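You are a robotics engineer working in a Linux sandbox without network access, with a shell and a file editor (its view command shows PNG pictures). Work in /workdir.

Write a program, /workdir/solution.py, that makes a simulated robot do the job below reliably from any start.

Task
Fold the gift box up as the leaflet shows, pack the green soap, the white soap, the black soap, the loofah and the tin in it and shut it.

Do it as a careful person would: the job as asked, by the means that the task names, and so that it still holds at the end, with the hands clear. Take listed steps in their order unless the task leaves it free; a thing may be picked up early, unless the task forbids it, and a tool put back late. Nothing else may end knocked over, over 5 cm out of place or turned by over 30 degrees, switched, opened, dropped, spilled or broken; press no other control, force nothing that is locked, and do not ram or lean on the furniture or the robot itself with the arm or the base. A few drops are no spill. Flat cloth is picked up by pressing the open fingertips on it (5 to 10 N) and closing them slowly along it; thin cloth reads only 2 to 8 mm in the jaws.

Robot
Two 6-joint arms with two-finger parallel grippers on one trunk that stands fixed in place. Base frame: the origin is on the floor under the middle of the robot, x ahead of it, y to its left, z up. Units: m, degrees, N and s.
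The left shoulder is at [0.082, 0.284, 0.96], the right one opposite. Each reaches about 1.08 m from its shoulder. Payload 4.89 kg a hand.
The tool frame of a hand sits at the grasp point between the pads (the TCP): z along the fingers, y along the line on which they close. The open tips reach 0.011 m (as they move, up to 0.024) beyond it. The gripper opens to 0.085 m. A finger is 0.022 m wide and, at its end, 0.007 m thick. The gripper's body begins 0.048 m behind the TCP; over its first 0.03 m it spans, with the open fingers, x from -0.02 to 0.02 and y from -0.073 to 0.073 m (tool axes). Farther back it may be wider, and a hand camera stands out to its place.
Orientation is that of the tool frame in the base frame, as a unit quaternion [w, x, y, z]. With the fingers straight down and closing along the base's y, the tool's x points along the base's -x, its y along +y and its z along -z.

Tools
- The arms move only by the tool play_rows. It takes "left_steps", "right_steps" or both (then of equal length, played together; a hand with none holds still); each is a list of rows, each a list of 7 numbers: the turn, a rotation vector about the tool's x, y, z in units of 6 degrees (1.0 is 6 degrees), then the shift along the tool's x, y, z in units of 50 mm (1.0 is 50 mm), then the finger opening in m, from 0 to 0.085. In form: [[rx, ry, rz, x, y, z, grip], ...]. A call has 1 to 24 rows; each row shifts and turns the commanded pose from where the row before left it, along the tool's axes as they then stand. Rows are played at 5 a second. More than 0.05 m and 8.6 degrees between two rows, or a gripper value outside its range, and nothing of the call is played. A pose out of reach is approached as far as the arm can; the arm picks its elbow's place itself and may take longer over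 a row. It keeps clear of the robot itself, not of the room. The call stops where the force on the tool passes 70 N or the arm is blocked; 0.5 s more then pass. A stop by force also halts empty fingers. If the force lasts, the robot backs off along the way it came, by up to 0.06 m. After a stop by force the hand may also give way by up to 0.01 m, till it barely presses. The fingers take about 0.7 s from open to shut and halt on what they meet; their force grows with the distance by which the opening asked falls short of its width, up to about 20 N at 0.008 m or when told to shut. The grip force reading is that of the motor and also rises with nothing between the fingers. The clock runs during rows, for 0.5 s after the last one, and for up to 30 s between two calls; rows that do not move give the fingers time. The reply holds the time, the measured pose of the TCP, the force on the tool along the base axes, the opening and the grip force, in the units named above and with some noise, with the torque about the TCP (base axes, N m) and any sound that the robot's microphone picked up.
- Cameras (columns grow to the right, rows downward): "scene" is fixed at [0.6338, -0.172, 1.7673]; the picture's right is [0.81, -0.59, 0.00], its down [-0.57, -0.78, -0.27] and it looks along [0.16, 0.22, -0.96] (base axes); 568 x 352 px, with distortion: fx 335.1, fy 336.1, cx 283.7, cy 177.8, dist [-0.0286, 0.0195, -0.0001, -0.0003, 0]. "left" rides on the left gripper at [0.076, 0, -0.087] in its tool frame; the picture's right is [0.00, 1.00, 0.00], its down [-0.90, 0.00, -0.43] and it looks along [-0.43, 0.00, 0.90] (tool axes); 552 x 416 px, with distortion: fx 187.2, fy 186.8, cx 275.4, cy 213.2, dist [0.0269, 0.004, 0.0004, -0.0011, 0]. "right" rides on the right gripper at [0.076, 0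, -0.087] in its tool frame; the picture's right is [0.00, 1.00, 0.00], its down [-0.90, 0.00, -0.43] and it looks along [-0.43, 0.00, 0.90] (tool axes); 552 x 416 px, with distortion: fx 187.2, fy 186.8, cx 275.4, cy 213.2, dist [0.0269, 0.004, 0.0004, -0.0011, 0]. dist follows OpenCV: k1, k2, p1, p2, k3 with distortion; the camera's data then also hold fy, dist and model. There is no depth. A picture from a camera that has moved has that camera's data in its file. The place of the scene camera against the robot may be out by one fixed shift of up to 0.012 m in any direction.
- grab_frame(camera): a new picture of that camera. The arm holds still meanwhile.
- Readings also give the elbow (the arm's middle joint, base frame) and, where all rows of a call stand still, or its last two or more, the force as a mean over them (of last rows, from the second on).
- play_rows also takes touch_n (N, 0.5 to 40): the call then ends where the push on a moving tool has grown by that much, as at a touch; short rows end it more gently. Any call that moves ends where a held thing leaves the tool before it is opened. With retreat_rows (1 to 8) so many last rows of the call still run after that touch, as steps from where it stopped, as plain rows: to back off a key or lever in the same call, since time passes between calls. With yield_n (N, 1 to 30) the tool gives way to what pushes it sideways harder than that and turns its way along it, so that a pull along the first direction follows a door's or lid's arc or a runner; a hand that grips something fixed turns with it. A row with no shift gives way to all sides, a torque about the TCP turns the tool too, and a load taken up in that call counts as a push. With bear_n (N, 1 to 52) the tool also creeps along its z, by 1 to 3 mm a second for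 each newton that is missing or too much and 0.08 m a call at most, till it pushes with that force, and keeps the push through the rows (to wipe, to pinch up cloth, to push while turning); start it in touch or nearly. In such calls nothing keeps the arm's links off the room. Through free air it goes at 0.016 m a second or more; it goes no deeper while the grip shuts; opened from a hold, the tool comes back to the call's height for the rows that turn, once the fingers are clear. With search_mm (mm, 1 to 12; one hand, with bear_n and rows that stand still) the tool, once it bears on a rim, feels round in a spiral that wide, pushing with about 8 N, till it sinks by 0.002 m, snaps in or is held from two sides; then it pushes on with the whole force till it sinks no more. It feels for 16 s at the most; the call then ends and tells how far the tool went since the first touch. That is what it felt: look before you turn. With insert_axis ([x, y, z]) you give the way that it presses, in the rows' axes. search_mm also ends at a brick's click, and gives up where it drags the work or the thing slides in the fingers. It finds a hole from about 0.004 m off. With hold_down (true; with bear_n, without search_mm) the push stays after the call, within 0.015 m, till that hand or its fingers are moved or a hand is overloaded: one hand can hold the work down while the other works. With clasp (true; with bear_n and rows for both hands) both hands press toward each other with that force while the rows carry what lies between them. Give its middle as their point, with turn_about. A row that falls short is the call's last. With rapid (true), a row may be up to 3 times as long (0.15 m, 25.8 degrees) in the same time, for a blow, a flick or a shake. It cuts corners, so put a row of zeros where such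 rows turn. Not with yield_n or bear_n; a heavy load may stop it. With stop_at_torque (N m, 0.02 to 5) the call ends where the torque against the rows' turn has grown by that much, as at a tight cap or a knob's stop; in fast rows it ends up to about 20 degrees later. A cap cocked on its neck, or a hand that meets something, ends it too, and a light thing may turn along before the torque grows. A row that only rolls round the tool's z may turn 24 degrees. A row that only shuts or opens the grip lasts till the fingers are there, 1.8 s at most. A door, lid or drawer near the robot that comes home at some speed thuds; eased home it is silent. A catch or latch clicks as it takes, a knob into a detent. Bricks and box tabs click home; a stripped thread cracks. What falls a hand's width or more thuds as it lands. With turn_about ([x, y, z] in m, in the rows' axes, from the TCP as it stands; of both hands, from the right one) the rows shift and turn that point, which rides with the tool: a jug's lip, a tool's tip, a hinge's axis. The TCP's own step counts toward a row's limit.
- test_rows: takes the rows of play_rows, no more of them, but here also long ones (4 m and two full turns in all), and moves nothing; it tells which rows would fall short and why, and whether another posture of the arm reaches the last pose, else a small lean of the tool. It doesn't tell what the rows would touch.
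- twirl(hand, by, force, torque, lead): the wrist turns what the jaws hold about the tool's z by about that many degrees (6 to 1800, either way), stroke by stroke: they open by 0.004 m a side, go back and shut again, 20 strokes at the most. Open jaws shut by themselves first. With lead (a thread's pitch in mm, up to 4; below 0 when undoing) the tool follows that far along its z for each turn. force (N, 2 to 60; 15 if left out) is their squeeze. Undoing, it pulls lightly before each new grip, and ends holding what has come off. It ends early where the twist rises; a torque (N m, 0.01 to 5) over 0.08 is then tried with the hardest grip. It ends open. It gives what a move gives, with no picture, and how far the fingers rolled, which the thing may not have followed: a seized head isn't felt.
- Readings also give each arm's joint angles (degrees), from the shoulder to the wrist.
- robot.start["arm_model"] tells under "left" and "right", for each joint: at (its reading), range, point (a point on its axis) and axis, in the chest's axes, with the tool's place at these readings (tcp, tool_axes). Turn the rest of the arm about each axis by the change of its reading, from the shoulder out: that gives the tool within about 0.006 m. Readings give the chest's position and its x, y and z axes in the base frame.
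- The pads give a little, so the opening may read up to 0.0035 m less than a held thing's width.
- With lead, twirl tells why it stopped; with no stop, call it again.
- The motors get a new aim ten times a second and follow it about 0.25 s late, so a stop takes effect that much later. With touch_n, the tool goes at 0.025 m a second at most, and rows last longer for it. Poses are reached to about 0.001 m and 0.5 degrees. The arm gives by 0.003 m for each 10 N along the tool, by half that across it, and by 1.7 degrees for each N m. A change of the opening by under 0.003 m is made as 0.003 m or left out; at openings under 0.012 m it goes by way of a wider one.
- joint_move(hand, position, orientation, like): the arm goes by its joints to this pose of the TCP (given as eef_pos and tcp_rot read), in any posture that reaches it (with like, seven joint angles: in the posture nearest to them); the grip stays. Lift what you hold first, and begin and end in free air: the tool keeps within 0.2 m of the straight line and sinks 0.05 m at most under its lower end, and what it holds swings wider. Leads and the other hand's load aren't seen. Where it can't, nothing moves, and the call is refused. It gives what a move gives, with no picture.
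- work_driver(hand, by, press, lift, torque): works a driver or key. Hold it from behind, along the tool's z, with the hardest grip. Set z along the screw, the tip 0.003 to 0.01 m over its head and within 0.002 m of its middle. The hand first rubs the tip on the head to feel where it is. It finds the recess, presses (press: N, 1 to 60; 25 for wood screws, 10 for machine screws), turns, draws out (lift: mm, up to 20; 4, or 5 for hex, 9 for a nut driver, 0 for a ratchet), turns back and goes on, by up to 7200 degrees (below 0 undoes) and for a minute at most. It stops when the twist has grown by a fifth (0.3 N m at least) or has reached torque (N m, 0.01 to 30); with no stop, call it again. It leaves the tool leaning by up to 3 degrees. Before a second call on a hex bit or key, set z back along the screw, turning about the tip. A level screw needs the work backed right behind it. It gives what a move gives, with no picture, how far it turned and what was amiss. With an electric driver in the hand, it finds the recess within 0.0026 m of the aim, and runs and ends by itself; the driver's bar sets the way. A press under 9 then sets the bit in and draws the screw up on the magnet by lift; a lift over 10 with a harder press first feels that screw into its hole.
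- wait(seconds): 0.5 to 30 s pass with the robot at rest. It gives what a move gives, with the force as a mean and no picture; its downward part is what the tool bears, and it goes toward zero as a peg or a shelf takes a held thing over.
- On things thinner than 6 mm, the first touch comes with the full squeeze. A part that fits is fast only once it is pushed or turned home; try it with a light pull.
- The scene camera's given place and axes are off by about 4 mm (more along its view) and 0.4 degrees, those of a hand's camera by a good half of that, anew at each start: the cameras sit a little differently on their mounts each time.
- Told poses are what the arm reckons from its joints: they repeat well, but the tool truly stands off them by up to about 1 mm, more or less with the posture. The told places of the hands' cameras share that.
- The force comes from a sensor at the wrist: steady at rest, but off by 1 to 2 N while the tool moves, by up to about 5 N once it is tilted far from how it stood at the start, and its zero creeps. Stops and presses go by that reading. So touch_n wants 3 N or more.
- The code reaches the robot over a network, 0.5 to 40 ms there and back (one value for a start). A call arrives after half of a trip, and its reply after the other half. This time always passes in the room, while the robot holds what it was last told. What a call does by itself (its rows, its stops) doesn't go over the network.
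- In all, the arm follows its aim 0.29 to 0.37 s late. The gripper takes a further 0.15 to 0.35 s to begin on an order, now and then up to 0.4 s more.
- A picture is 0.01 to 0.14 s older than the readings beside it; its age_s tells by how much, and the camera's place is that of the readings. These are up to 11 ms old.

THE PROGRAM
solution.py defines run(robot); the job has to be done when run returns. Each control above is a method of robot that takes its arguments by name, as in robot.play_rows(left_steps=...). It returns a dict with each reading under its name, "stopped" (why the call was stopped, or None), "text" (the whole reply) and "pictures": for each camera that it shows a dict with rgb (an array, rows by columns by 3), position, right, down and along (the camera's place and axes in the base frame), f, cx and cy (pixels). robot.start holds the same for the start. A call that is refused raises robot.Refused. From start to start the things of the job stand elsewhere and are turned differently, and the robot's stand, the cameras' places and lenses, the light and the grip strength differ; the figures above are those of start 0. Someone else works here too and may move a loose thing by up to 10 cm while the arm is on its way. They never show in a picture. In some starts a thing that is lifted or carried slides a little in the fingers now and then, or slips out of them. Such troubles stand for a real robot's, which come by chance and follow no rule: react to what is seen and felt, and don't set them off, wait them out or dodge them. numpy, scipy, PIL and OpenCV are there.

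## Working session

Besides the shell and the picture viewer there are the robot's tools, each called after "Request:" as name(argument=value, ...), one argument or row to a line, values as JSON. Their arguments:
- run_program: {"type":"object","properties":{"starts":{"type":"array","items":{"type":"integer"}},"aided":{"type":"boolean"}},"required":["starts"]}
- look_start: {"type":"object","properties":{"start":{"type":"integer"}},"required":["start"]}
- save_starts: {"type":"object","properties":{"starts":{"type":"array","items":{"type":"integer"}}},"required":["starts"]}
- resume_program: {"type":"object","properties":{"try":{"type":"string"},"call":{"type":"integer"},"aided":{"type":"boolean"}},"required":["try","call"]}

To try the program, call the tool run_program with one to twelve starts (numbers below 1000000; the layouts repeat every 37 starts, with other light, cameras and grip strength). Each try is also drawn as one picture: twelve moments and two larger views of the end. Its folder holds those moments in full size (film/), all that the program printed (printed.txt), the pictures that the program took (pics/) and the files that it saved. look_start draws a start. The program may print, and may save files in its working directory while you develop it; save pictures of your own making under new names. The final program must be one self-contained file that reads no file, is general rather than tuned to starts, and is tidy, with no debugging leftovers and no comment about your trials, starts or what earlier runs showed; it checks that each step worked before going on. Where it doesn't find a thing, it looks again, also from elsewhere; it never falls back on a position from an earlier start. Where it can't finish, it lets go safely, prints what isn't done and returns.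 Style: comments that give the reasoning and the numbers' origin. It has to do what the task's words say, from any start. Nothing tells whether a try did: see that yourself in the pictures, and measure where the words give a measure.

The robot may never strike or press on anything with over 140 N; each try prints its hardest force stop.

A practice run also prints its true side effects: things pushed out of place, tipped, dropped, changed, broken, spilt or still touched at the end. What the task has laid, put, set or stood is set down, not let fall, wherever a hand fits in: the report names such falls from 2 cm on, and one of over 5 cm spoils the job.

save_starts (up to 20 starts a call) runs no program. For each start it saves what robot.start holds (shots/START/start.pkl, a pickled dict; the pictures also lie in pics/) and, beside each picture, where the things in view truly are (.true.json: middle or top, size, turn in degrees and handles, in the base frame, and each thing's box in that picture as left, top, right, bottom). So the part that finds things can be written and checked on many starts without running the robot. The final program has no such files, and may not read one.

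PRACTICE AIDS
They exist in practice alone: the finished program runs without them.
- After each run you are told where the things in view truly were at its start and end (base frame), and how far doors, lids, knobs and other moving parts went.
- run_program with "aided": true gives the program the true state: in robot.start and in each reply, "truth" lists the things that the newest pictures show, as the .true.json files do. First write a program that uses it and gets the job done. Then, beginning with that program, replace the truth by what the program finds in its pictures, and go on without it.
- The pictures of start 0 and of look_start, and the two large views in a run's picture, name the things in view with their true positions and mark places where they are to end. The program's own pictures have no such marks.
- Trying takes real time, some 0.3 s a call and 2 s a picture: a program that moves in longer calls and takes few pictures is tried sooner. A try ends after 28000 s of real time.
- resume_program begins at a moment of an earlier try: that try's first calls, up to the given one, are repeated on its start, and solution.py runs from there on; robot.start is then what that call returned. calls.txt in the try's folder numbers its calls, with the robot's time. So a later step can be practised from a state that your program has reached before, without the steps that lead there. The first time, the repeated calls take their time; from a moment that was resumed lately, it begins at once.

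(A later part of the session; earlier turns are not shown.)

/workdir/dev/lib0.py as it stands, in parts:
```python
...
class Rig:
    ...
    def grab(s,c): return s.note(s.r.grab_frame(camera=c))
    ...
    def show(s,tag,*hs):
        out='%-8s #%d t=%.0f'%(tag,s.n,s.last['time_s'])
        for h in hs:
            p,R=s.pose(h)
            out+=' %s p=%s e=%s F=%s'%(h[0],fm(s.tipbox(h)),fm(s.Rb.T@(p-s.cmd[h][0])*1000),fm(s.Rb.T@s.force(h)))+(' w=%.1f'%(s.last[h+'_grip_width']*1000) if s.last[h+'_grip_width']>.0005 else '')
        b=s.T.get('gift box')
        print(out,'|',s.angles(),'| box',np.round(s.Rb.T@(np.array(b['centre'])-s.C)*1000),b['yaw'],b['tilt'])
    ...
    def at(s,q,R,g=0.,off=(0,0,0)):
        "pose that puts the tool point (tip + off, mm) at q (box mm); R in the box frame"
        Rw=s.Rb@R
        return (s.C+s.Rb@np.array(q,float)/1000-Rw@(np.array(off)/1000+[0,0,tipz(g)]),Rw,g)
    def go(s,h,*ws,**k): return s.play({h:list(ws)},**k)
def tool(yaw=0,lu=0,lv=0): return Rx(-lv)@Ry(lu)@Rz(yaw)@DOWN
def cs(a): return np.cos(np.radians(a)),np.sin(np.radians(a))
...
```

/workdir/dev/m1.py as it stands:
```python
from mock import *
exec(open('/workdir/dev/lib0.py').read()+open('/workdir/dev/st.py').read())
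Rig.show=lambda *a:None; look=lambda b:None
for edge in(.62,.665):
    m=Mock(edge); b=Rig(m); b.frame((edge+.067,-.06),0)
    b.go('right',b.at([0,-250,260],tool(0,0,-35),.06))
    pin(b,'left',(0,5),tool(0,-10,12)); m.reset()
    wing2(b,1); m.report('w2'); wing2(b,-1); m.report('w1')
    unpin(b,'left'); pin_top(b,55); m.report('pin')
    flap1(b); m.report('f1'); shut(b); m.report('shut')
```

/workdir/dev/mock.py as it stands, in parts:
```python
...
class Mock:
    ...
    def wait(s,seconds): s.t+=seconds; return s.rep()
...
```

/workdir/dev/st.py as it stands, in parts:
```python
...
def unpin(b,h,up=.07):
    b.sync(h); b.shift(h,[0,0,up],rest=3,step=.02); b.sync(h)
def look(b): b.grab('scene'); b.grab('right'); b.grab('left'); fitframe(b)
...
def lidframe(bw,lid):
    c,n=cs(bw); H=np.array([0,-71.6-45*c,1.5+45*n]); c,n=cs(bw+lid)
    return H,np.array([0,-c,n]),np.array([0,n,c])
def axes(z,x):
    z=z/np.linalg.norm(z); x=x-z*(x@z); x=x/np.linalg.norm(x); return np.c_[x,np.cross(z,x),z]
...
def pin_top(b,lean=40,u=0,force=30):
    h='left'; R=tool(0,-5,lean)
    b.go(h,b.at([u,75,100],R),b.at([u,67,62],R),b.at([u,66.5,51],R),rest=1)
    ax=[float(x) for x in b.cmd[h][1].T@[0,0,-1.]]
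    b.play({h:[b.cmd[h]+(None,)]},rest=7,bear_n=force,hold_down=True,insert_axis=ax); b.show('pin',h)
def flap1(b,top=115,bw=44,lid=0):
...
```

```bash
cd /workdir && cat >> dev/st.py <<'E'
def wing(b,sg,top=153,bw=44,lid=0):
    h='right'; H,S,N=lidframe(bw,lid)
    def W(a,g,back=0,om=None):
        om=np.interp(a,[25,100],[15,52]) if om is None else om
        c,n=cs(a); r=sg*c*U+n*N; z=-(cs(om)[0]*S+cs(om)[1]*r)
        p,R,_=b.at(H+92*sg*U+104*S+29.5*r+(6-back)*z,axes(z,-sg*r),0.003)
        return p,R,g
    b.go(h,W(0,.085,90,0),W(0,.085,40,0),W(0,.085,-6),rest=1); b.show('at',h); b.grab(h)
    b.go(h,W(0,.02)); b.go(h,W(0,0.)); b.show('grip',h)
    b.go(h,*[W(a,0.) for a in np.linspace(0,120,13)[1:]]); b.show('twist',h)
    for a in (130,140,147,top): b.go(h,W(a,0.)); b.grab(h); b.show('tw%d'%a,h)
    b.grab('left'); b.wait(6); b.show('dwell',h)
    b.go(h,*[W(a,0.,0,52) for a in np.linspace(top,90,5)[1:]]); b.go(h,W(90,.025,0,52)); b.go(h,W(90,.025,60,52)); b.grab(h); b.show('rel',h)
    b.go(h,W(70,.05,100,30),W(40,.085,110,10),W(0,.085,110,0))
E
cat > dev/e2.py <<'E'
def run(robot):
    b=Rig(robot); look(b)
    wing(b,-1); look(b); b.show('w1')
    b.go('right',b.at([0,-250,260],tool(0,0,-35),.085))
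    wing(b,1); look(b); b.show('w2')
    unpin(b,'left'); pin_top(b,55)
    flap1(b); look(b); b.show('f1')
E
./B; cd dev; sed -i 's/wing2/wing/g' m1.py; python3 m1.py | grep '^w'
```

```text
w2        r t=33 err=0.0 dq=12 table=108 arms=116 -16:7 25:55 51:114 81:196 45:96 -128:-18
w1        r t=59 err=0.0 dq=22 table=126 arms=58 -24:10 1:47 64:133 66:160 42:95 -33:129
w2        r t=33 err=0.0 dq=14 table=108 arms=116 -15:7 31:63 35:107 73:192 45:96 -128:-17
w1        r t=59 err=0.0 dq=21 table=126 arms=58 -22:9 7:53 51:126 60:158 42:95 -31:129
```

Request:
resume_program(
  try="034_start0",
  call=150,
  aided=true,
)

```text
start 0: the program ran to its end; ended at 325 s after 69 calls; force stops 0; side effects: gift box front is still touched; gift box roll is still touched; picture: runs/039_start0/film.png
truly, at the start (base frame, m): gift box middle [0.791, -0.045, 0.741], turned 175.0 degrees; green soap middle [0.744, 0.23, 0.758], turned -80.0 degrees; gift box inside top [0.791, -0.047, 0.743], turned 175.0 degrees; white soap middle [0.831, 0.239, 0.758], turned -91.0 degrees; black soap middle [0.919, 0.248, 0.758], turned -79.0 degrees; loofah middle [0.873, 0.326, 0.758], turned -84.0 degrees; tin middle [0.773, 0.317, 0.758], turned -84.0 degrees; gift box right back ear middle [0.664, -0.127, 0.741], turned to 0.0 degrees (shut 90.0, open 0.0); gift box right lid wing middle [0.665, -0.22, 0.741], turned to 0.0 degrees (shut 90.0, open 0.0); gift box right side middle [0.672, -0.034, 0.741], turned to 0.0 degrees (shut 90.0, open 0.0); goods board middle [0.827, 0.277, 0.744], turned -84.0 degrees; gift box back wall middle [0.782, -0.139, 0.741], turned to -0.0 degrees (shut 90.0, open 0.0); gift box right front ear middle [0.682, 0.062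, 0.741], turned to -0.0 degrees (shut 90.0, open 0.0); gift box lid middle [0.774, -0.228, 0.741], turned to 0.0 degrees (shut 90.0, open 0.0); gift box lid flap middle [0.766, -0.312, 0.741], turned to 0.0 degrees (shut 90.0, open 0.0)
truly, at the end (base frame, m): gift box middle [0.696, -0.06, 0.742], turned 179.0 degrees; green soap middle [0.744, 0.23, 0.758], turned -80.0 degrees; gift box inside top [0.696, -0.062, 0.743], turned 179.0 degrees; white soap middle [0.831, 0.239, 0.758], turned -91.0 degrees; black soap middle [0.919, 0.248, 0.758], turned -79.0 degrees; loofah middle [0.873, 0.326, 0.758], turned -84.0 degrees; tin middle [0.773, 0.317, 0.758], turned -84.0 degrees; gift box wall top middle [0.698, 0.008, 0.787], turned to 86.3 degrees (shut 90.0, open 0.0); gift box front wall middle [0.698, 0.011, 0.764], turned to 89.4 degrees (shut 90.0, open 0.0); gift box inner wall middle [0.698, 0.004, 0.765], turned to 92.8 degrees (shut 90.0, open 0.0); gift box lid flap middle [0.693, -0.255, 0.881], turned to 65.8 degrees (shut 90.0, open 0.0); gift box lid middle [0.693, -0.213, 0.818], turned to 0.4 degrees (shut 90.0, open 0.0); gift box right side middle [0.6, -0.058, 0.764], turned to 90.3 degrees (shut 90.0, open 0.0); gift box left side middle [0.793, -0.062, 0.764], turned to 90.1 degrees (shut 90.0, open 0.0); gift box left lid wing middle [0.786, -0.205, 0.833], turned to 86.9 degrees (shut 90.0, open 0.0); gift box right lid wing middle [0.601, -0.202, 0.833], turned to 86.5 degrees (shut 90.0, open 0.0)
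truly, parts that move: gift box right back ear turns from 90 (shut) to 0 (open) degrees: 0 at the start, 0 to 101.8 on the way, 87.9 at the end; gift box right lid wing turns from 90 (shut) to 0 (open) degrees: 0 at the start, 0 to 147.1 on the way, 86.5 at the end; gift box right side turns from 90 (shut) to 0 (open) degrees: 0 at the start, 0 to 90.3 on the way, 90.3 at the end; gift box back wall turns from 90 (shut) to 0 (open) degrees: -0 at the start, -0 to 91 on the way, 42.9 at the end; gift box right front ear turns from 90 (shut) to 0 (open) degrees: -0 at the start, -0 to 89.6 on the way, 89.6 at the end; gift box lid turns from 90 (shut) to 0 (open) degrees: 0 at the start, -1.9 to 3 on the way, 0.4 at the end; gift box lid flap turns from 90 (shut) to 0 (open) degrees: 0 at the start, -19.3 to 114 on the way, 65.8 at the end; gift box wall top turns from 90 (shut) to 0 (open) degrees: 86.3 at the start, 86.3 to 86.3 on the way, 86.3 at the end
```

```bash
cd /workdir && ./L q
```

```text
/workdir/runs/039_start0
frame [ 0.6972 -0.0586] -1.53 n 5 res 0.0004
at       #4 t=237 r p=(-121.7,-179.2,105.7) e=(0.1,0.4,-0.1) F=(-0.5,-1.0,0.8) w=85.1 | BW=44 | box [-0. -0.  1.] 178.0 0
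grip     #7 t=240 r p=(-119.8,-174.0,101.1) e=(0.1,0.6,0.1) F=(-0.4,-1.0,0.3) w=2.7 | BW=44 | box [-0. -0.  1.] 178.0 0
twist    #8 t=246 r p=(-80.0,-161.0,118.7) e=(-0.3,0.2,0.8) F=(-0.6,0.8,2.3) w=3.0 | BW=42 LID=3 RLW=119 | box [-0. -0.  1.] 179.0 0
tw130    #10 t=247 r p=(-76.2,-163.1,116.6) e=(-0.1,-0.1,0.5) F=(-0.7,-0.3,3.3) w=3.0 | BW=42 LID=3 RLW=129 | box [-0. -1.  1.] 179.0 0
tw140    #12 t=248 r p=(-73.2,-164.9,114.9) e=(-0.2,0.2,1.0) F=(1.4,-0.7,2.4) w=3.0 | BW=42 LID=3 RLW=138 | box [-0. -1.  1.] 178.0 0
tw147    #14 t=249 r p=(-71.4,-167.1,112.7) e=(-0.3,-0.2,0.7) F=(-0.7,-2.7,5.1) w=3.0 | BW=42 LID=3 LF=-9 RLW=145 | box [-0. -1.  1.] 178.0 0
tw153    #16 t=250 r p=(-70.9,-169.8,110.8) e=(-1.1,-0.8,0.6) F=(-2.3,-3.7,4.6) w=4.6 | BW=44 LID=-2 LF=-19 RLW=147 | box [-0. -1.  1.] 178.0 0
dwell    #18 t=256 r p=(-71.0,-170.0,110.7) e=(-1.2,-1.0,0.5) F=(-2.2,-3.5,4.5) w=4.6 | BW=44 LID=-2 LF=-18 RLW=147 | box [-0. -1.  1.] 178.0 0
rel      #22 t=261 r p=(-91.5,-152.0,178.7) e=(0.5,0.7,-1.4) F=(-0.9,-0.2,-0.9) w=24.7 | BW=43 | box [-0. -1.  1.] 178.0 0
frame [ 0.6972 -0.0598] -1.72 n 5 res 0.0004
w1       #26 t=265 | BW=43 | box [-0. -0.  1.] 178.0 0
at       #28 t=269 r p=(122.1,-178.5,104.6) e=(0.3,1.0,-1.1) F=(1.0,0.8,0.7) w=84.7 | BW=43 | box [-0. -0.  1.] 178.0 0
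grip     #31 t=272 r p=(120.8,-174.3,99.2) e=(0.7,0.2,-1.8) F=(1.3,0.9,0.3) w=2.7 | BW=44 | box [-0. -0.  1.] 178.0 0
twist    #32 t=277 r p=(79.9,-160.4,116.5) e=(0.3,0.7,-1.3) F=(-1.4,0.1,0.4) w=3.0 | LLW=118 LID=2 LF=-7 | box [-0. -0.  1.] 178.0 0
tw130    #34 t=278 r p=(76.5,-162.1,115.5) e=(0.5,0.9,-0.6) F=(-3.5,0.2,0.2) w=3.0 | BW=42 LLW=128 LID=2 LF=-7 | box [-0. -0.  1.] 178.0 0
tw140    #36 t=279 r p=(73.1,-164.5,112.6) e=(0.1,0.5,-1.3) F=(-3.6,-1.1,0.3) w=3.0 | BW=42 LLW=138 LID=2 LF=-7 | box [-0. -0.  1.] 178.0 0
tw147    #38 t=280 r p=(71.3,-165.9,111.2) e=(0.2,0.9,-0.9) F=(-4.1,-1.1,1.0) w=3.0 | BW=42 LLW=145 LID=2 LF=-9 | box [-0. -0.  1.] 178.0 0
tw153    #40 t=281 r p=(70.8,-168.8,108.7) e=(1.1,-0.0,-1.4) F=(-0.2,-2.6,1.6) w=4.6 | BW=42 LLW=148 LF=-19 | box [-0. -0.  1.] 179.0 0
dwell    #42 t=288 r p=(70.8,-168.9,108.7) e=(1.1,-0.1,-1.4) F=(-0.0,-3.1,1.2) w=4.6 | BW=42 LLW=148 LF=-19 | box [-0. -0.  1.] 179.0 0
rel      #46 t=292 r p=(93.1,-151.7,178.6) e=(1.1,0.8,-1.5) F=(-0.7,0.2,-0.3) w=24.7 | BW=43 | box [-0. -1.  1.] 179.0 0
frame [ 0.6972 -0.0608] -1.33 n 5 res 0.0005
w2       #50 t=296 | BW=43 | box [-0. -0.  1.] 179.0 0
pin      #53 t=303 l p=(-0.2,66.0,50.0) e=(0.0,0.0,0.0) F=(-6.5,-0.5,29.8) | LLW=87 LF=-7 | box [-1. -0.  2.] 179.0 0
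at       #54 t=304 r p=(0.3,-214.8,138.4) e=(0.3,0.7,-2.1) F=(0.1,0.4,0.4) w=84.7 | LLW=87 LF=-7 RLW=86 | box [-1. -0.  2.] 179.0 0
grip     #57 t=307 r p=(0.5,-208.7,132.5) e=(0.5,0.3,-1.7) F=(0.5,0.7,1.2) w=3.0 | LLW=87 | box [-1. -0.  2.] 179.0 0
twist    #59 t=314 r p=(1.5,-187.1,130.4) e=(1.5,0.5,0.6) F=(-4.5,-5.6,6.7) w=3.0 | LLW=87 LID=3 LF=114 RLW=86 | box [-1. -0.  1.] 179.0 0
dwell    #62 t=319 r p=(1.7,-187.0,130.4) e=(1.7,0.6,0.6) F=(-3.3,-5.3,5.6) w=3.0 | LLW=87 LID=3 LF=114 RLW=86 | box [-1. -0.  1.] 179.0 0
rel      #65 t=325 r p=(0.1,-174.7,182.3) e=(0.2,1.3,-1.4) F=(-1.3,0.2,0.7) w=24.7 | LLW=87 LF=66 | box [-1.  1.  2.] 179.0 0
rel      #66 t=325 r p=(0.1,-174.7,182.3) e=(0.2,1.3,-1.4) F=(-1.3,0.2,0.7) w=24.7 | LLW=87 LF=66 | box [-1.  1.  2.] 179.0 0
frame [ 0.6964 -0.0601] -1.21 n 4 res 0.0004
f1       #69 t=325 | LLW=87 LF=66 RLW=86 | box [-0.  0.  2.] 179.0 0
```

```bash
cd /workdir; ls; wc -l dev/*.py; cat dev/lib0.py
```

```text
B
L
LL
M
cam.py
dev
pics
rect.py
runs
shots
solution.py
start0
tab.py
   25 dev/e1.py
    7 dev/e2.py
   25 dev/kin.py
  100 dev/lib0.py
   10 dev/m1.py
   37 dev/mock.py
  192 dev/st.py
  396 total
import numpy as np, json, time
from scipy.spatial.transform import Rotation as Rot
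np.set_printoptions(suppress=True,precision=4,linewidth=200)
_log=open('log.txt','w')
def print(*a):
    _log.write(' '.join(map(str,a))+'\n'); _log.flush()
def quatR(q): return Rot.from_quat([q[1],q[2],q[3],q[0]]).as_matrix()
DOWN=np.array([[-1,0,0],[0,1,0],[0,0,-1.]])
def Rz(a): return Rot.from_euler('z',a,degrees=True).as_matrix()
def Ry(a): return Rot.from_euler('y',a,degrees=True).as_matrix()
def Rx(a): return Rot.from_euler('x',a,degrees=True).as_matrix()
def tipz(w):
    c=(w/2-.0057)/.0575
    return .011+.0575*np.sqrt(1-c*c)-.044
def fm(v): return '('+','.join('%.1f'%x for x in v)+')'
class Rig:
    def __init__(s,robot):
        s.r=robot; s.last=dict(robot.start)
        s.g={h:(.085 if s.last[h+'_grip_width']>.08 else 0. if s.last[h+'_grip_width']<.002 else s.last[h+'_grip_width']) for h in('left','right')}
        s.cmd={h:s.pose(h) for h in s.g}; s.T={}; s.n=-1; s.note(robot.start)
    def note(s,o):
        s.last.update(o); s.n+=1
        for t in o.get('truth',[]): s.T[t['name'].replace('gift box ','')]=t
        s.seen=[t['name'].replace('gift box ','') for t in o.get('truth',[])]
        return o
    def pose(s,h): return np.array(s.last[h+'_eef_pos']),quatR(s.last[h+'_tcp_rot'])
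    def force(s,h): return np.array(s.last[h+'_contact_force'])
    def sync(s,h): s.cmd[h]=s.pose(h)
    def play(s,ways,step=.04,turn=8,rest=0,**k):
        rows={h:[] for h in ways}
        for i in range(max(map(len,ways.values()))):
            seg={}; n=1
            for h,w in ways.items():
                p,R,g=w[min(i,len(w)-1)]; p0,R0=s.cmd[h]
                rv=Rot.from_matrix(R0.T@R).as_rotvec(); seg[h]=(p0,R0,np.array(p,float),rv,s.g[h],s.g[h] if g is None else g)
                n=int(max(n,np.ceil(np.linalg.norm(p-p0)/step-1e-6),np.ceil(np.degrees(np.linalg.norm(rv))/turn-1e-6)))
            for h,(p0,R0,p,rv,g0,g) in seg.items():
                for j in range(n):
                    Rj=R0@Rot.from_rotvec(rv*j/n).as_matrix()
                    rows[h].append([*(np.degrees(rv)/6/n),*(Rj.T@(p-p0)/n/.05),g])
                s.cmd[h]=(p,R0@Rot.from_rotvec(rv).as_matrix()); s.g[h]=g
        for h in rows: rows[h]+=[[0]*6+[s.g[h]]]*rest
        N=len(next(iter(rows.values())))
        for i in range(0,N,24):
            o=s.note(s.r.play_rows(**{h+'_steps':[[float(x) for x in r] for r in rr[i:i+24]] for h,rr in rows.items()},**k))
            ex=[l for l in o['text'].split('\n') if not l.startswith(('stops so far','time_s','left_','right_','chest','left joints','right joints'))]
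            if ex and 'touch_n' not in k: print('   !!',' '.join(ex).replace("the force on the tool changed by as much as was asked; the commanded pose now lies on the row's line, as far along as the tool got",'touch')[:300])
            if 'out of reach' in o['text'] or 'passed its limit' in o['text']: raise RuntimeError(' '.join(ex)[:200])
            if o['stopped']:
                for h in rows: s.sync(h)
                break
        if 'bear_n' in k or 'yield_n' in k:
            for h in rows: s.sync(h)
        return o
    def move(s,h,p,R=None,g=None,**k):
        return s.play({h:[(np.array(p,float),s.cmd[h][1] if R is None else R,g)]},**k)
    def shift(s,h,d,**k): return s.move(h,s.cmd[h][0]+np.array(d),**k)
    def grab(s,c): return s.note(s.r.grab_frame(camera=c))
    def wait(s,t): return s.note(s.r.wait(seconds=t))
    def angles(s):
        ab=lambda n:''.join(w[0] for w in n.split()).upper() if n!='lid' else 'LID'
        return ' '.join('%s=%.0f'%(ab(n),s.T[n]['now']) for n in sorted(s.seen) if abs(s.T[n].get('now',0))>.6)
    def show(s,tag,*hs):
        out='%-8s #%d t=%.0f'%(tag,s.n,s.last['time_s'])
        for h in hs:
            p,R=s.pose(h)
            out+=' %s p=%s e=%s F=%s'%(h[0],fm(s.tipbox(h)),fm(s.Rb.T@(p-s.cmd[h][0])*1000),fm(s.Rb.T@s.force(h)))+(' w=%.1f'%(s.last[h+'_grip_width']*1000) if s.last[h+'_grip_width']>.0005 else '')
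        b=s.T.get('gift box')
        print(out,'|',s.angles(),'| box',np.round(s.Rb.T@(np.array(b['centre'])-s.C)*1000),b['yaw'],b['tilt'])
    def frame(s,C,a): s.C=np.array([C[0],C[1],.740]); s.Rb=Rz(a)
    def trueframe(s):
        b=s.T['gift box']; a=b['yaw']-180
        if 'lid' in s.seen and abs(s.T['back wall']['now'])<3:
            d=np.array(b['centre'])-s.T['lid']['centre']; a=np.degrees(np.arctan2(-d[0],d[1]))
        s.frame(b['centre'],a)
    def tipbox(s,h):
        p,R=s.pose(h); return s.Rb.T@(p+R[:,2]*tipz(s.last[h+'_grip_width'])-s.C)*1000
    def at(s,q,R,g=0.,off=(0,0,0)):
        "pose that puts the tool point (tip + off, mm) at q (box mm); R in the box frame"
        Rw=s.Rb@R
        return (s.C+s.Rb@np.array(q,float)/1000-Rw@(np.array(off)/1000+[0,0,tipz(g)]),Rw,g)
    def go(s,h,*ws,**k): return s.play({h:list(ws)},**k)
def tool(yaw=0,lu=0,lv=0): return Rx(-lv)@Ry(lu)@Rz(yaw)@DOWN
def cs(a): return np.cos(np.radians(a)),np.sin(np.radians(a))
PIV={'right side':(-96.6,0),'left side':(96.6,0),'front wall':(0,71.6),'back wall':(0,-71.6)}
def fitframe(b):
    "box frame from the true pivots"
    A=[(0,0)];B=[b.T['gift box']['centre'][:2]]
    for n,q in PIV.items():
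        if n in b.seen: A.append(q);B.append(b.T[n]['pivot'][:2])
    if 'back wall' in b.seen and abs(b.T['back wall']['now'])<3:
        for n,q in (('lid',(0,-116.6)),('lid flap',(0,-249.6))):
            if n in b.seen: A.append(q);B.append(b.T[n]['pivot'][:2])
    A=np.array(A)/1000;B=np.array(B)
    a0=A-A.mean(0);b0=B-B.mean(0)
    a=np.arctan2((a0[:,0]*b0[:,1]-a0[:,1]*b0[:,0]).sum(),(a0*b0).sum())
    if len(A)<3: a=np.radians(b.T['gift box']['yaw']-180)
    R=Rz(np.degrees(a))[:2,:2]; C=B.mean(0)-R@A.mean(0)
    b.frame(C,np.degrees(a)); print('frame',C,round(np.degrees(a),2),'n',len(A),'res',np.abs(A@R.T+C-B).max().round(4))
def calls(b): return b.n
```

```bash
cd /workdir; cat dev/st.py
```

```text
def pin(b,h,q,R,force=30):
    b.go(h,b.at([*q,80],R),b.at([*q,16],R),b.at([*q,5],R),rest=1)
    ax=[float(x) for x in b.cmd[h][1].T@[0,0,-1.]]
    b.play({h:[b.cmd[h]+(None,)]},rest=7,bear_n=force,hold_down=True,insert_axis=ax); b.show('pin',h)
def unpin(b,h,up=.07):
    b.sync(h); b.shift(h,[0,0,up],rest=3,step=.02); b.sync(h)
def look(b): b.grab('scene'); b.grab('right'); b.grab('left'); fitframe(b)
def drag(b,C,a):
    QL,QR=(-10,90),(-10,-170); RL,RR=tool(0,-15,10),tool(0,-15,-10)
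    W=lambda z:{'left':[b.at([*QL,z],RL)],'right':[b.at([*QR,z],RR)]}
    b.play(W(150)); b.play(W(20),rest=3); b.sync('left'); b.sync('right'); b.play(W(0),step=.008,rest=1); b.show('press','left','right')
    C0=b.C[:2].copy(); a0=np.degrees(np.arctan2(b.Rb[1,0],b.Rb[0,0])); ws={'left':[],'right':[]}
    for t in np.linspace(0,1,13)[1:]:
        b.frame(C0+t*(np.array(C)-C0),a0+t*(a-a0))
        for h,w in W(0).items(): ws[h]+=w
    b.play(ws); b.show('dragged','left','right')
    b.play(W(10),step=.01); b.play(W(120),rest=2); b.sync('left'); b.sync('right'); look(b)
def padpose(b,h,off):
    p,R=b.pose(h); return b.Rb.T@(p+R@(np.array(off)/1000+[0,0,tipz(b.g[h])])-b.C)*1000
CORN=np.array([[x,y,0] for x in(-11,11) for y in (-4,4)])
def peg(b,R,Q,n,gap=0):
    "closed fingertips touching, from the side n, the card whose mid-plane holds Q"
    n=np.array(n,float); k=CORN@R.T@n; w=np.exp(-k/1.5); c=(w@CORN)/w.sum()
    c=R@c; c+=n*(k.min()-c@n)
    return b.at(np.array(Q)+n*(1.5+gap)-c,R)
def far_side(b,v=-5,top=165):
    s=1; R=tool(90,5,0); g=.06; off=(0,-30*s,0)
    P=lambda r,z:b.at([s*(96.6+r),v,z],R,g,off)
    b.go('right',P(52,90),P(52,20),P(52,4),rest=1)
    b.go('right',P(52,-6),touch_n=3,step=.0015); z0=padpose(b,'right',off)[2]
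    b.go('right',P(36,z0),touch_n=4,step=.0015); r0=s*padpose(b,'right',off)[0]-96.6; print(z0,r0)
    A=lambda a,i=8:P(r0-45+(45-i)*cs(a)[0],z0+(45-i)*cs(a)[1])
    b.go('right',A(0),A(0),A(8),A(16),A(24),A(33),A(40)); b.show('up','right')
    b.go('right',A(24,4),A(14,-3),P(r0+6,2)); b.show('rel','right')
    A=lambda a,i=5:P(r0-i-45*(1-cs(a)[0]),-8+45*cs(a)[1])
    b.go('right',A(12),A(20),A(28),A(36),A(44),P(45*cs(55)[0]-4,30),P(45*cs(65)[0]-3,32),P(10,33),P(0,34)); b.show('up','right')
    Q=lambda a,r=39:P(r*cs(a)[0]+1.5*cs(a)[1],1.5+r*cs(a)[1]-1.5*cs(a)[0])
    b.go('right',*[Q(a) for a in (105,120,130,145,top)]); b.show('over','right'); b.wait(8); b.show('dwell','right')
    b.go('right',Q(140),Q(120),Q(100),P(10,38),P(22,40),P(22,90)); b.show('rel','right')
def near_side(b,v=-20,top=163):
    R=tool(90,-50,0); h='right'
    P=lambda a,r=37,gap=0:peg(b,tool(90,np.interp(a,[60,160],[-50,-20]),0),[-96.6-r*cs(a)[0],v,1.5+r*cs(a)[1]],[-cs(a)[1],0,-cs(a)[0]],gap)
    b.go(h,b.at([-175,v,90],R),b.at([-175,v,-24],R),b.at([-132,v,-24],R)); b.show('under',h)
    b.go(h,*[P(a) for a in np.linspace(0,top,13)]); b.show('over',h); b.wait(8); b.show('dwell',h)
    b.go(h,P(140),P(120),P(95),P(75,38,8),b.at([-135,v,90],R)); b.show('rel',h)
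def ear(b,h,s,t,top=152,dwell=5,first=-30):
    def P(a,z=14,gap=0,r=40):
        c,n=cs(a); N=np.array([s*c,t*n,0]); R=tool(0,0,18*t*max(n,0))
        return peg(b,R,[s*(96.6-r*n),t*(68.3+r*c),z],N,gap)
    b.go(h,P(first,85,18),P(first,14,18))
    b.go(h,*[P(a) for a in np.linspace(first,top,15)]); b.show('ear',h)
    if dwell: b.wait(dwell)
    b.go(h,*[P(a) for a in np.linspace(top,75,5)[1:]],P(70,14,3),P(70,80,3)); b.show('rel',h)
def true_side(b,h,s,v,to=93):
    P=lambda a,z,gap=0:peg(b,tool(0,0,8*np.sign(v)),[s*(96.6+33*cs(a)[0]),v,z],[s,0,0],gap)
    b.go(h,P(90,80,20),P(90,34,20),P(to,34),P(to,34),P(90,34,12),P(90,80,12)); b.show('trued',h)
def tray(b):
    pin(b,'left',(-45,15),tool(0,-20,25)); far_side(b)
    b.go('right',b.at([-100,-120,130],tool(90),0.))
    unpin(b,'left'); look(b)
    pin(b,'left',(45,45),tool(0,-10,30)); near_side(b)
    b.go('right',b.at([-130,-100,100],tool(0),0.))
def ears(b):
    ear(b,'right',-1,-1); ear(b,'right',1,-1)
    b.go('right',b.at([0,-130,90],tool(0,-10,-25)))
    unpin(b,'left'); b.go('left',b.at([0,110,100],tool(0,-6,4))); look(b)
def ears2(b):
    pin(b,'right',(0,-35),tool(0,-10,-30))
    ear(b,'left',1,1); true_side(b,'left',1,40); ear(b,'left',-1,1); true_side(b,'left',-1,40)
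def nudge(b,h,q,R,d):
    b.go(h,b.at([*q,80],R),b.at([*q,16],R),b.at([*q,-1],R),b.at([q[0]+d[0],q[1]+d[1],-1],R),b.at([q[0]+d[0],q[1]+d[1],60],R),step=.02); look(b)
def front_up(b):
    h='left'; R=tool(0,-68,0); u=-76
    P=lambda a,u,gap=0,r=78:peg(b,R,[u,71.6+r*cs(a)[0],1.5+r*cs(a)[1]],[0,cs(a)[1],-cs(a)[0]],gap)
    b.go(h,b.at([-140,150,90],R),P(0,-125,12),P(0,u,12)); b.show('under',h)
    b.go(h,*[P(a,u) for a in range(0,91,10)]); b.show('90',h)
    def Q(a,gap=0):
        R=tool(0,np.interp(a,[95,190],[-68,-22]),0); c,n=cs(a)
        return peg(b,R,[-70,np.interp(a,[90,180],[70,65])+32*c,np.interp(a,[90,180],[50,46.5])+32*n],[0,n,-c],gap)
    b.go(h,*[Q(a) for a in (105,120,135,150,165,180)]); b.show('roll',h)
    for a in (195,210,225,235):
        b.go(h,Q(a)); b.show('roll%d'%a,h)
    b.grab('left'); b.wait(5); b.show('dwell',h)
    b.go(h,*[Q(a,g) for a,g in((210,0),(180,0),(150,2),(125,8),(100,12))],b.at([u,100,120],tool(0,-40,0))); b.show('rel',h)
def straddle(b,u=0,g=.04):
    h='left'
    O=lambda v,z,l:b.at([u,v,z],tool(0,0,l),g,(0,g*500,0))
    b.go(h,O(150,110,55),O(140,52,55),O(110,30,55)); b.show('near',h)
    for v,z,l in ((92,33,52),(74,34,45),(73.5,34,30),(73.5,34,15),(73.5,33,2),(73.5,24,0),(73.5,16,0)):
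        b.go(h,O(v,z,l)); b.show('O%d,%d,%d'%(v,z,l),h)
U=np.array([1.,0,0])
def lidframe(bw,lid):
    c,n=cs(bw); H=np.array([0,-71.6-45*c,1.5+45*n]); c,n=cs(bw+lid)
    return H,np.array([0,-c,n]),np.array([0,n,c])
def axes(z,x):
    z=z/np.linalg.norm(z); x=x-z*(x@z); x=x/np.linalg.norm(x); return np.c_[x,np.cross(z,x),z]
def back_up(b):
    h='right'; R=tool(0,-64,0); u=-78
    P=lambda a,u,gap=0,r=40:peg(b,R,[u,-71.6-r*cs(a)[0],1.5+r*cs(a)[1]],[0,-cs(a)[1],-cs(a)[0]],gap)
    b.go(h,b.at([-100,-110,110],tool(0,-30,0)),b.at([-140,-112,60],R),P(0,-135,14),P(0,u,14)); b.show('under',h)
    b.go(h,*[P(a,u) for a in list(range(0,91,10))+[92]]); b.show('90',h); b.wait(5); b.show('dwell',h)
    b.go(h,P(80,u),P(65,u),P(50,u,3),P(40,u,5),P(40,-140,5)); b.show('rel',h)
def wing(b,sg,top=130,bw=44,lid=0,om=20):
    h='right'; H,S,N=lidframe(bw,lid)
    def W(a,g,back=0,om=om):
        c,n=cs(a); r=sg*c*U+n*N; z=-(cs(om)[0]*S+cs(om)[1]*r)
        p,R,_=b.at(H+92*sg*U+90*S+21*r-back*z,axes(z,-sg*r),0.003)
        return p,R,g
    b.go(h,W(0,.085,100,0),W(0,.085,40,0),W(0,.085),rest=1); b.show('at',h); b.grab(h)
    b.go(h,W(0,0.)); b.show('grip',h)
    b.go(h,*[W(a,0.) for a in np.linspace(0,top,14)[1:]]); b.show('twist',h); b.wait(6); b.show('dwell',h)
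    b.go(h,*[W(a,0.) for a in np.linspace(top,80,5)[1:]]); b.go(h,W(80,.025)); b.go(h,W(80,.025,110)); b.show('rel',h)
    b.go(h,W(40,.085,110,10),W(0,.085,110,0))
def pin_top(b,lean=40,u=0,force=30):
    h='left'; R=tool(0,-5,lean)
    b.go(h,b.at([u,75,100],R),b.at([u,67,62],R),b.at([u,66.5,51],R),rest=1)
    ax=[float(x) for x in b.cmd[h][1].T@[0,0,-1.]]
    b.play({h:[b.cmd[h]+(None,)]},rest=7,bear_n=force,hold_down=True,insert_axis=ax); b.show('pin',h)
def flap1(b,top=115,bw=44,lid=0):
    h='right'; H,S,N=lidframe(bw,lid)
    def W(a,g,back=0):
        c,n=cs(a); r=c*S+n*N
        p,R,_=b.at(H+133*S+(13+back)*r,axes(-r,-U),0.003)
        return p,R,g
    b.go(h,W(0,.085,70),W(0,.085,30),W(0,.085,-4),rest=1); b.show('at',h); b.grab(h)
    b.go(h,W(0,.02)); b.go(h,W(0,0.)); b.show('grip',h)
    b.go(h,*[W(a,0.) for a in np.linspace(0,top,14)[1:]]); b.show('twist',h); b.grab(h); b.grab('scene'); b.wait(5); b.show('dwell',h)
    b.go(h,*[W(a,0.) for a in np.linspace(top,68,5)[1:]]); b.go(h,W(68,.025)); b.go(h,W(68,.025,50)); b.show('rel',h); b.grab(h); b.show('rel',h)
def flap2(b,bw=44,g1=.011):
    h='right'
    def O(s,n,beta,g,bw=bw):
        H,S,N=lidframe(bw,0); c,k=cs(beta)
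        return b.at(H+s*S+n*N,axes(-(c*S-k*N),-U),g,(0,-g*500,0))
    g=.042
    b.go(h,O(215,10,-20,g),O(200,-45,30,g),O(150,-40,40,g),O(124,-22,40,g)); b.show('near',h); b.grab(h)
    b.go(h,O(122,-1.5,40,g,bw+12)); b.show('back',h)
    bw+=12
    for s,beta,g in((118,30,.04),(114,20,.036),(110,10,.033),(104,0,.03),(96,0,.028)):
        b.go(h,O(s,-1.5,beta,g,bw)); b.grab(h); b.show('O%d'%s,h)
    for g in (.02,g1):
        b.go(h,O(95,-1.5,0,g,bw),rest=3); b.grab(h); b.show('g',h)
    b.wait(6); b.show('dwell',h)
    b.go(h,O(95,-1.5,0,.05,bw),rest=3); b.go(h,O(130,-8,0,.05,bw-10),O(190,-8,0,.05,bw-10)); b.grab(h); b.show('rel',h)
def lidpeg(b,bw,lid,s=105,gap=0):
    H,S,N=lidframe(bw,lid); R=tool(0,0,np.interp(bw+lid,[44,90,160],[-50,-25,-5]))
    return peg(b,R,H+s*S,-N,gap)
def wing2(b,sg,bw=46,om=25,g1=.019):
    h='right'; H,S,N=lidframe(bw,0); z=-(cs(om)[0]*S+cs(om)[1]*sg*U)
    def W(u,s,g,n=-1.5): return b.at(H+sg*u*U+s*S+n*N,axes(z if s<120 else -S,-U),g,(0,-g*500,0))
    b.go(h,W(124,200,.06,-15),W(124,135,.06,-15),W(122,98,.06,-15)); b.go(h,W(120,98,.032,-4),rest=2); b.show('at',h); b.grab(h)
    b.go(h,W(100,98,.032),W(80,98,.032),W(62,98,.031),step=.012); b.grab(h); b.show('in',h)
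    b.go(h,W(61,98,.025),W(60,98,g1),rest=4); b.grab(h); b.show('pinch',h); b.wait(6); b.show('dwell',h)
    b.go(h,W(60,98,.03),W(70,98,.04,-4),W(90,99,.05,-8),W(112,100,.06,-12),W(120,135,.06,-15),W(120,200,.06,-15),step=.015); b.grab(h); b.show('rel',h)
def flappeg(b,d,f,r=22,gap=0,bw=89):
    H,S,N=lidframe(bw,180-bw-d); c,n=cs(f)
    return peg(b,tool(0,-5,25),H+133*S+r*(c*S+n*N),n*S-c*N,gap)
def shut(b):
    h='right'; P=lambda *a,**k:lidpeg(b,*a,**k)
    b.go(h,P(44,0,190,25),rest=3); b.go(h,P(44,0,105,15))
    b.go(h,*[P(a,1) for a in (44,55,65,75,86)]); b.grab('left'); b.show('bw',h)
    for l in (15,30,36,42,52,62):
        b.go(h,P(88,l-5),P(89,l),step=.015); b.grab('left'); b.show('l%d'%l,h)
        if np.linalg.norm(b.force(h))>12: raise RuntimeError('jam')
    h='left'; b.sync(h); b.shift(h,[0,.006,.012],rest=2); b.shift(h,[0,.03,0],rest=1); b.sync(h)
    F=lambda *a,**k:flappeg(b,*a,**k)
    b.go(h,b.at([0,115,90],tool(0,-5,40)),F(29,66,gap=25)); b.grab(h); b.show('free',h,'right')
    b.go(h,F(29,66,gap=3),F(26,68),step=.01); b.grab(h); b.show('took',h)
    h='right'; R=tool(0,-5,-25); K=lambda z,gap:peg(b,R,[0,-71.6,z],[0,-1,0],gap)
    b.go(h,P(89,62,95,20),K(110,5),K(60,12),K(38,12),K(38,0),rest=1); b.grab(h); b.show('back',h)
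    h='left'
    for d,f in ((25,80),(22,95),(19,107),(15,107),(11.5,103)):
        b.go(h,F(d,f),step=.008); b.grab(h); b.grab('right'); b.show('f%d'%f,h,'right')
    b.go(h,F(11.5,95,gap=10),b.at([0,80,100],tool(0,-5,15))); b.grab(h); b.grab('right'); b.show('off',h,'right')
    R=tool(0,-5,10)
    b.go(h,b.at([0,45,95],R),b.at([0,45,75],R))
    for z in (62,52,48,45):
        b.go(h,b.at([0,47,z],R),step=.008); b.grab(h); b.grab('right'); b.show('z%d'%z,h,'right')
    b.wait(6); b.go(h,b.at([0,47,120],R)); b.go('right',K(38,15),K(120,15)); look(b); b.show('end'); b.wait(20); look(b); b.show('end')
def wing(b,sg,top=153,bw=44,lid=0):
    h='right'; H,S,N=lidframe(bw,lid)
    def W(a,g,back=0,om=None):
        om=np.interp(a,[25,100],[15,52]) if om is None else om
        c,n=cs(a); r=sg*c*U+n*N; z=-(cs(om)[0]*S+cs(om)[1]*r)
        p,R,_=b.at(H+92*sg*U+104*S+29.5*r+(6-back)*z,axes(z,-sg*r),0.003)
        return p,R,g
    b.go(h,W(0,.085,90,0),W(0,.085,40,0),W(0,.085,-6),rest=1); b.show('at',h); b.grab(h)
    b.go(h,W(0,.02)); b.go(h,W(0,0.)); b.show('grip',h)
    b.go(h,*[W(a,0.) for a in np.linspace(0,120,13)[1:]]); b.show('twist',h)
    for a in (130,140,147,top): b.go(h,W(a,0.)); b.grab(h); b.show('tw%d'%a,h)
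    b.grab('left'); b.wait(6); b.show('dwell',h)
    b.go(h,*[W(a,0.,0,52) for a in np.linspace(top,90,5)[1:]]); b.go(h,W(90,.025,0,52)); b.go(h,W(90,.025,60,52)); b.grab(h); b.show('rel',h)
    b.go(h,W(70,.05,100,30),W(40,.085,110,10),W(0,.085,110,0))
```

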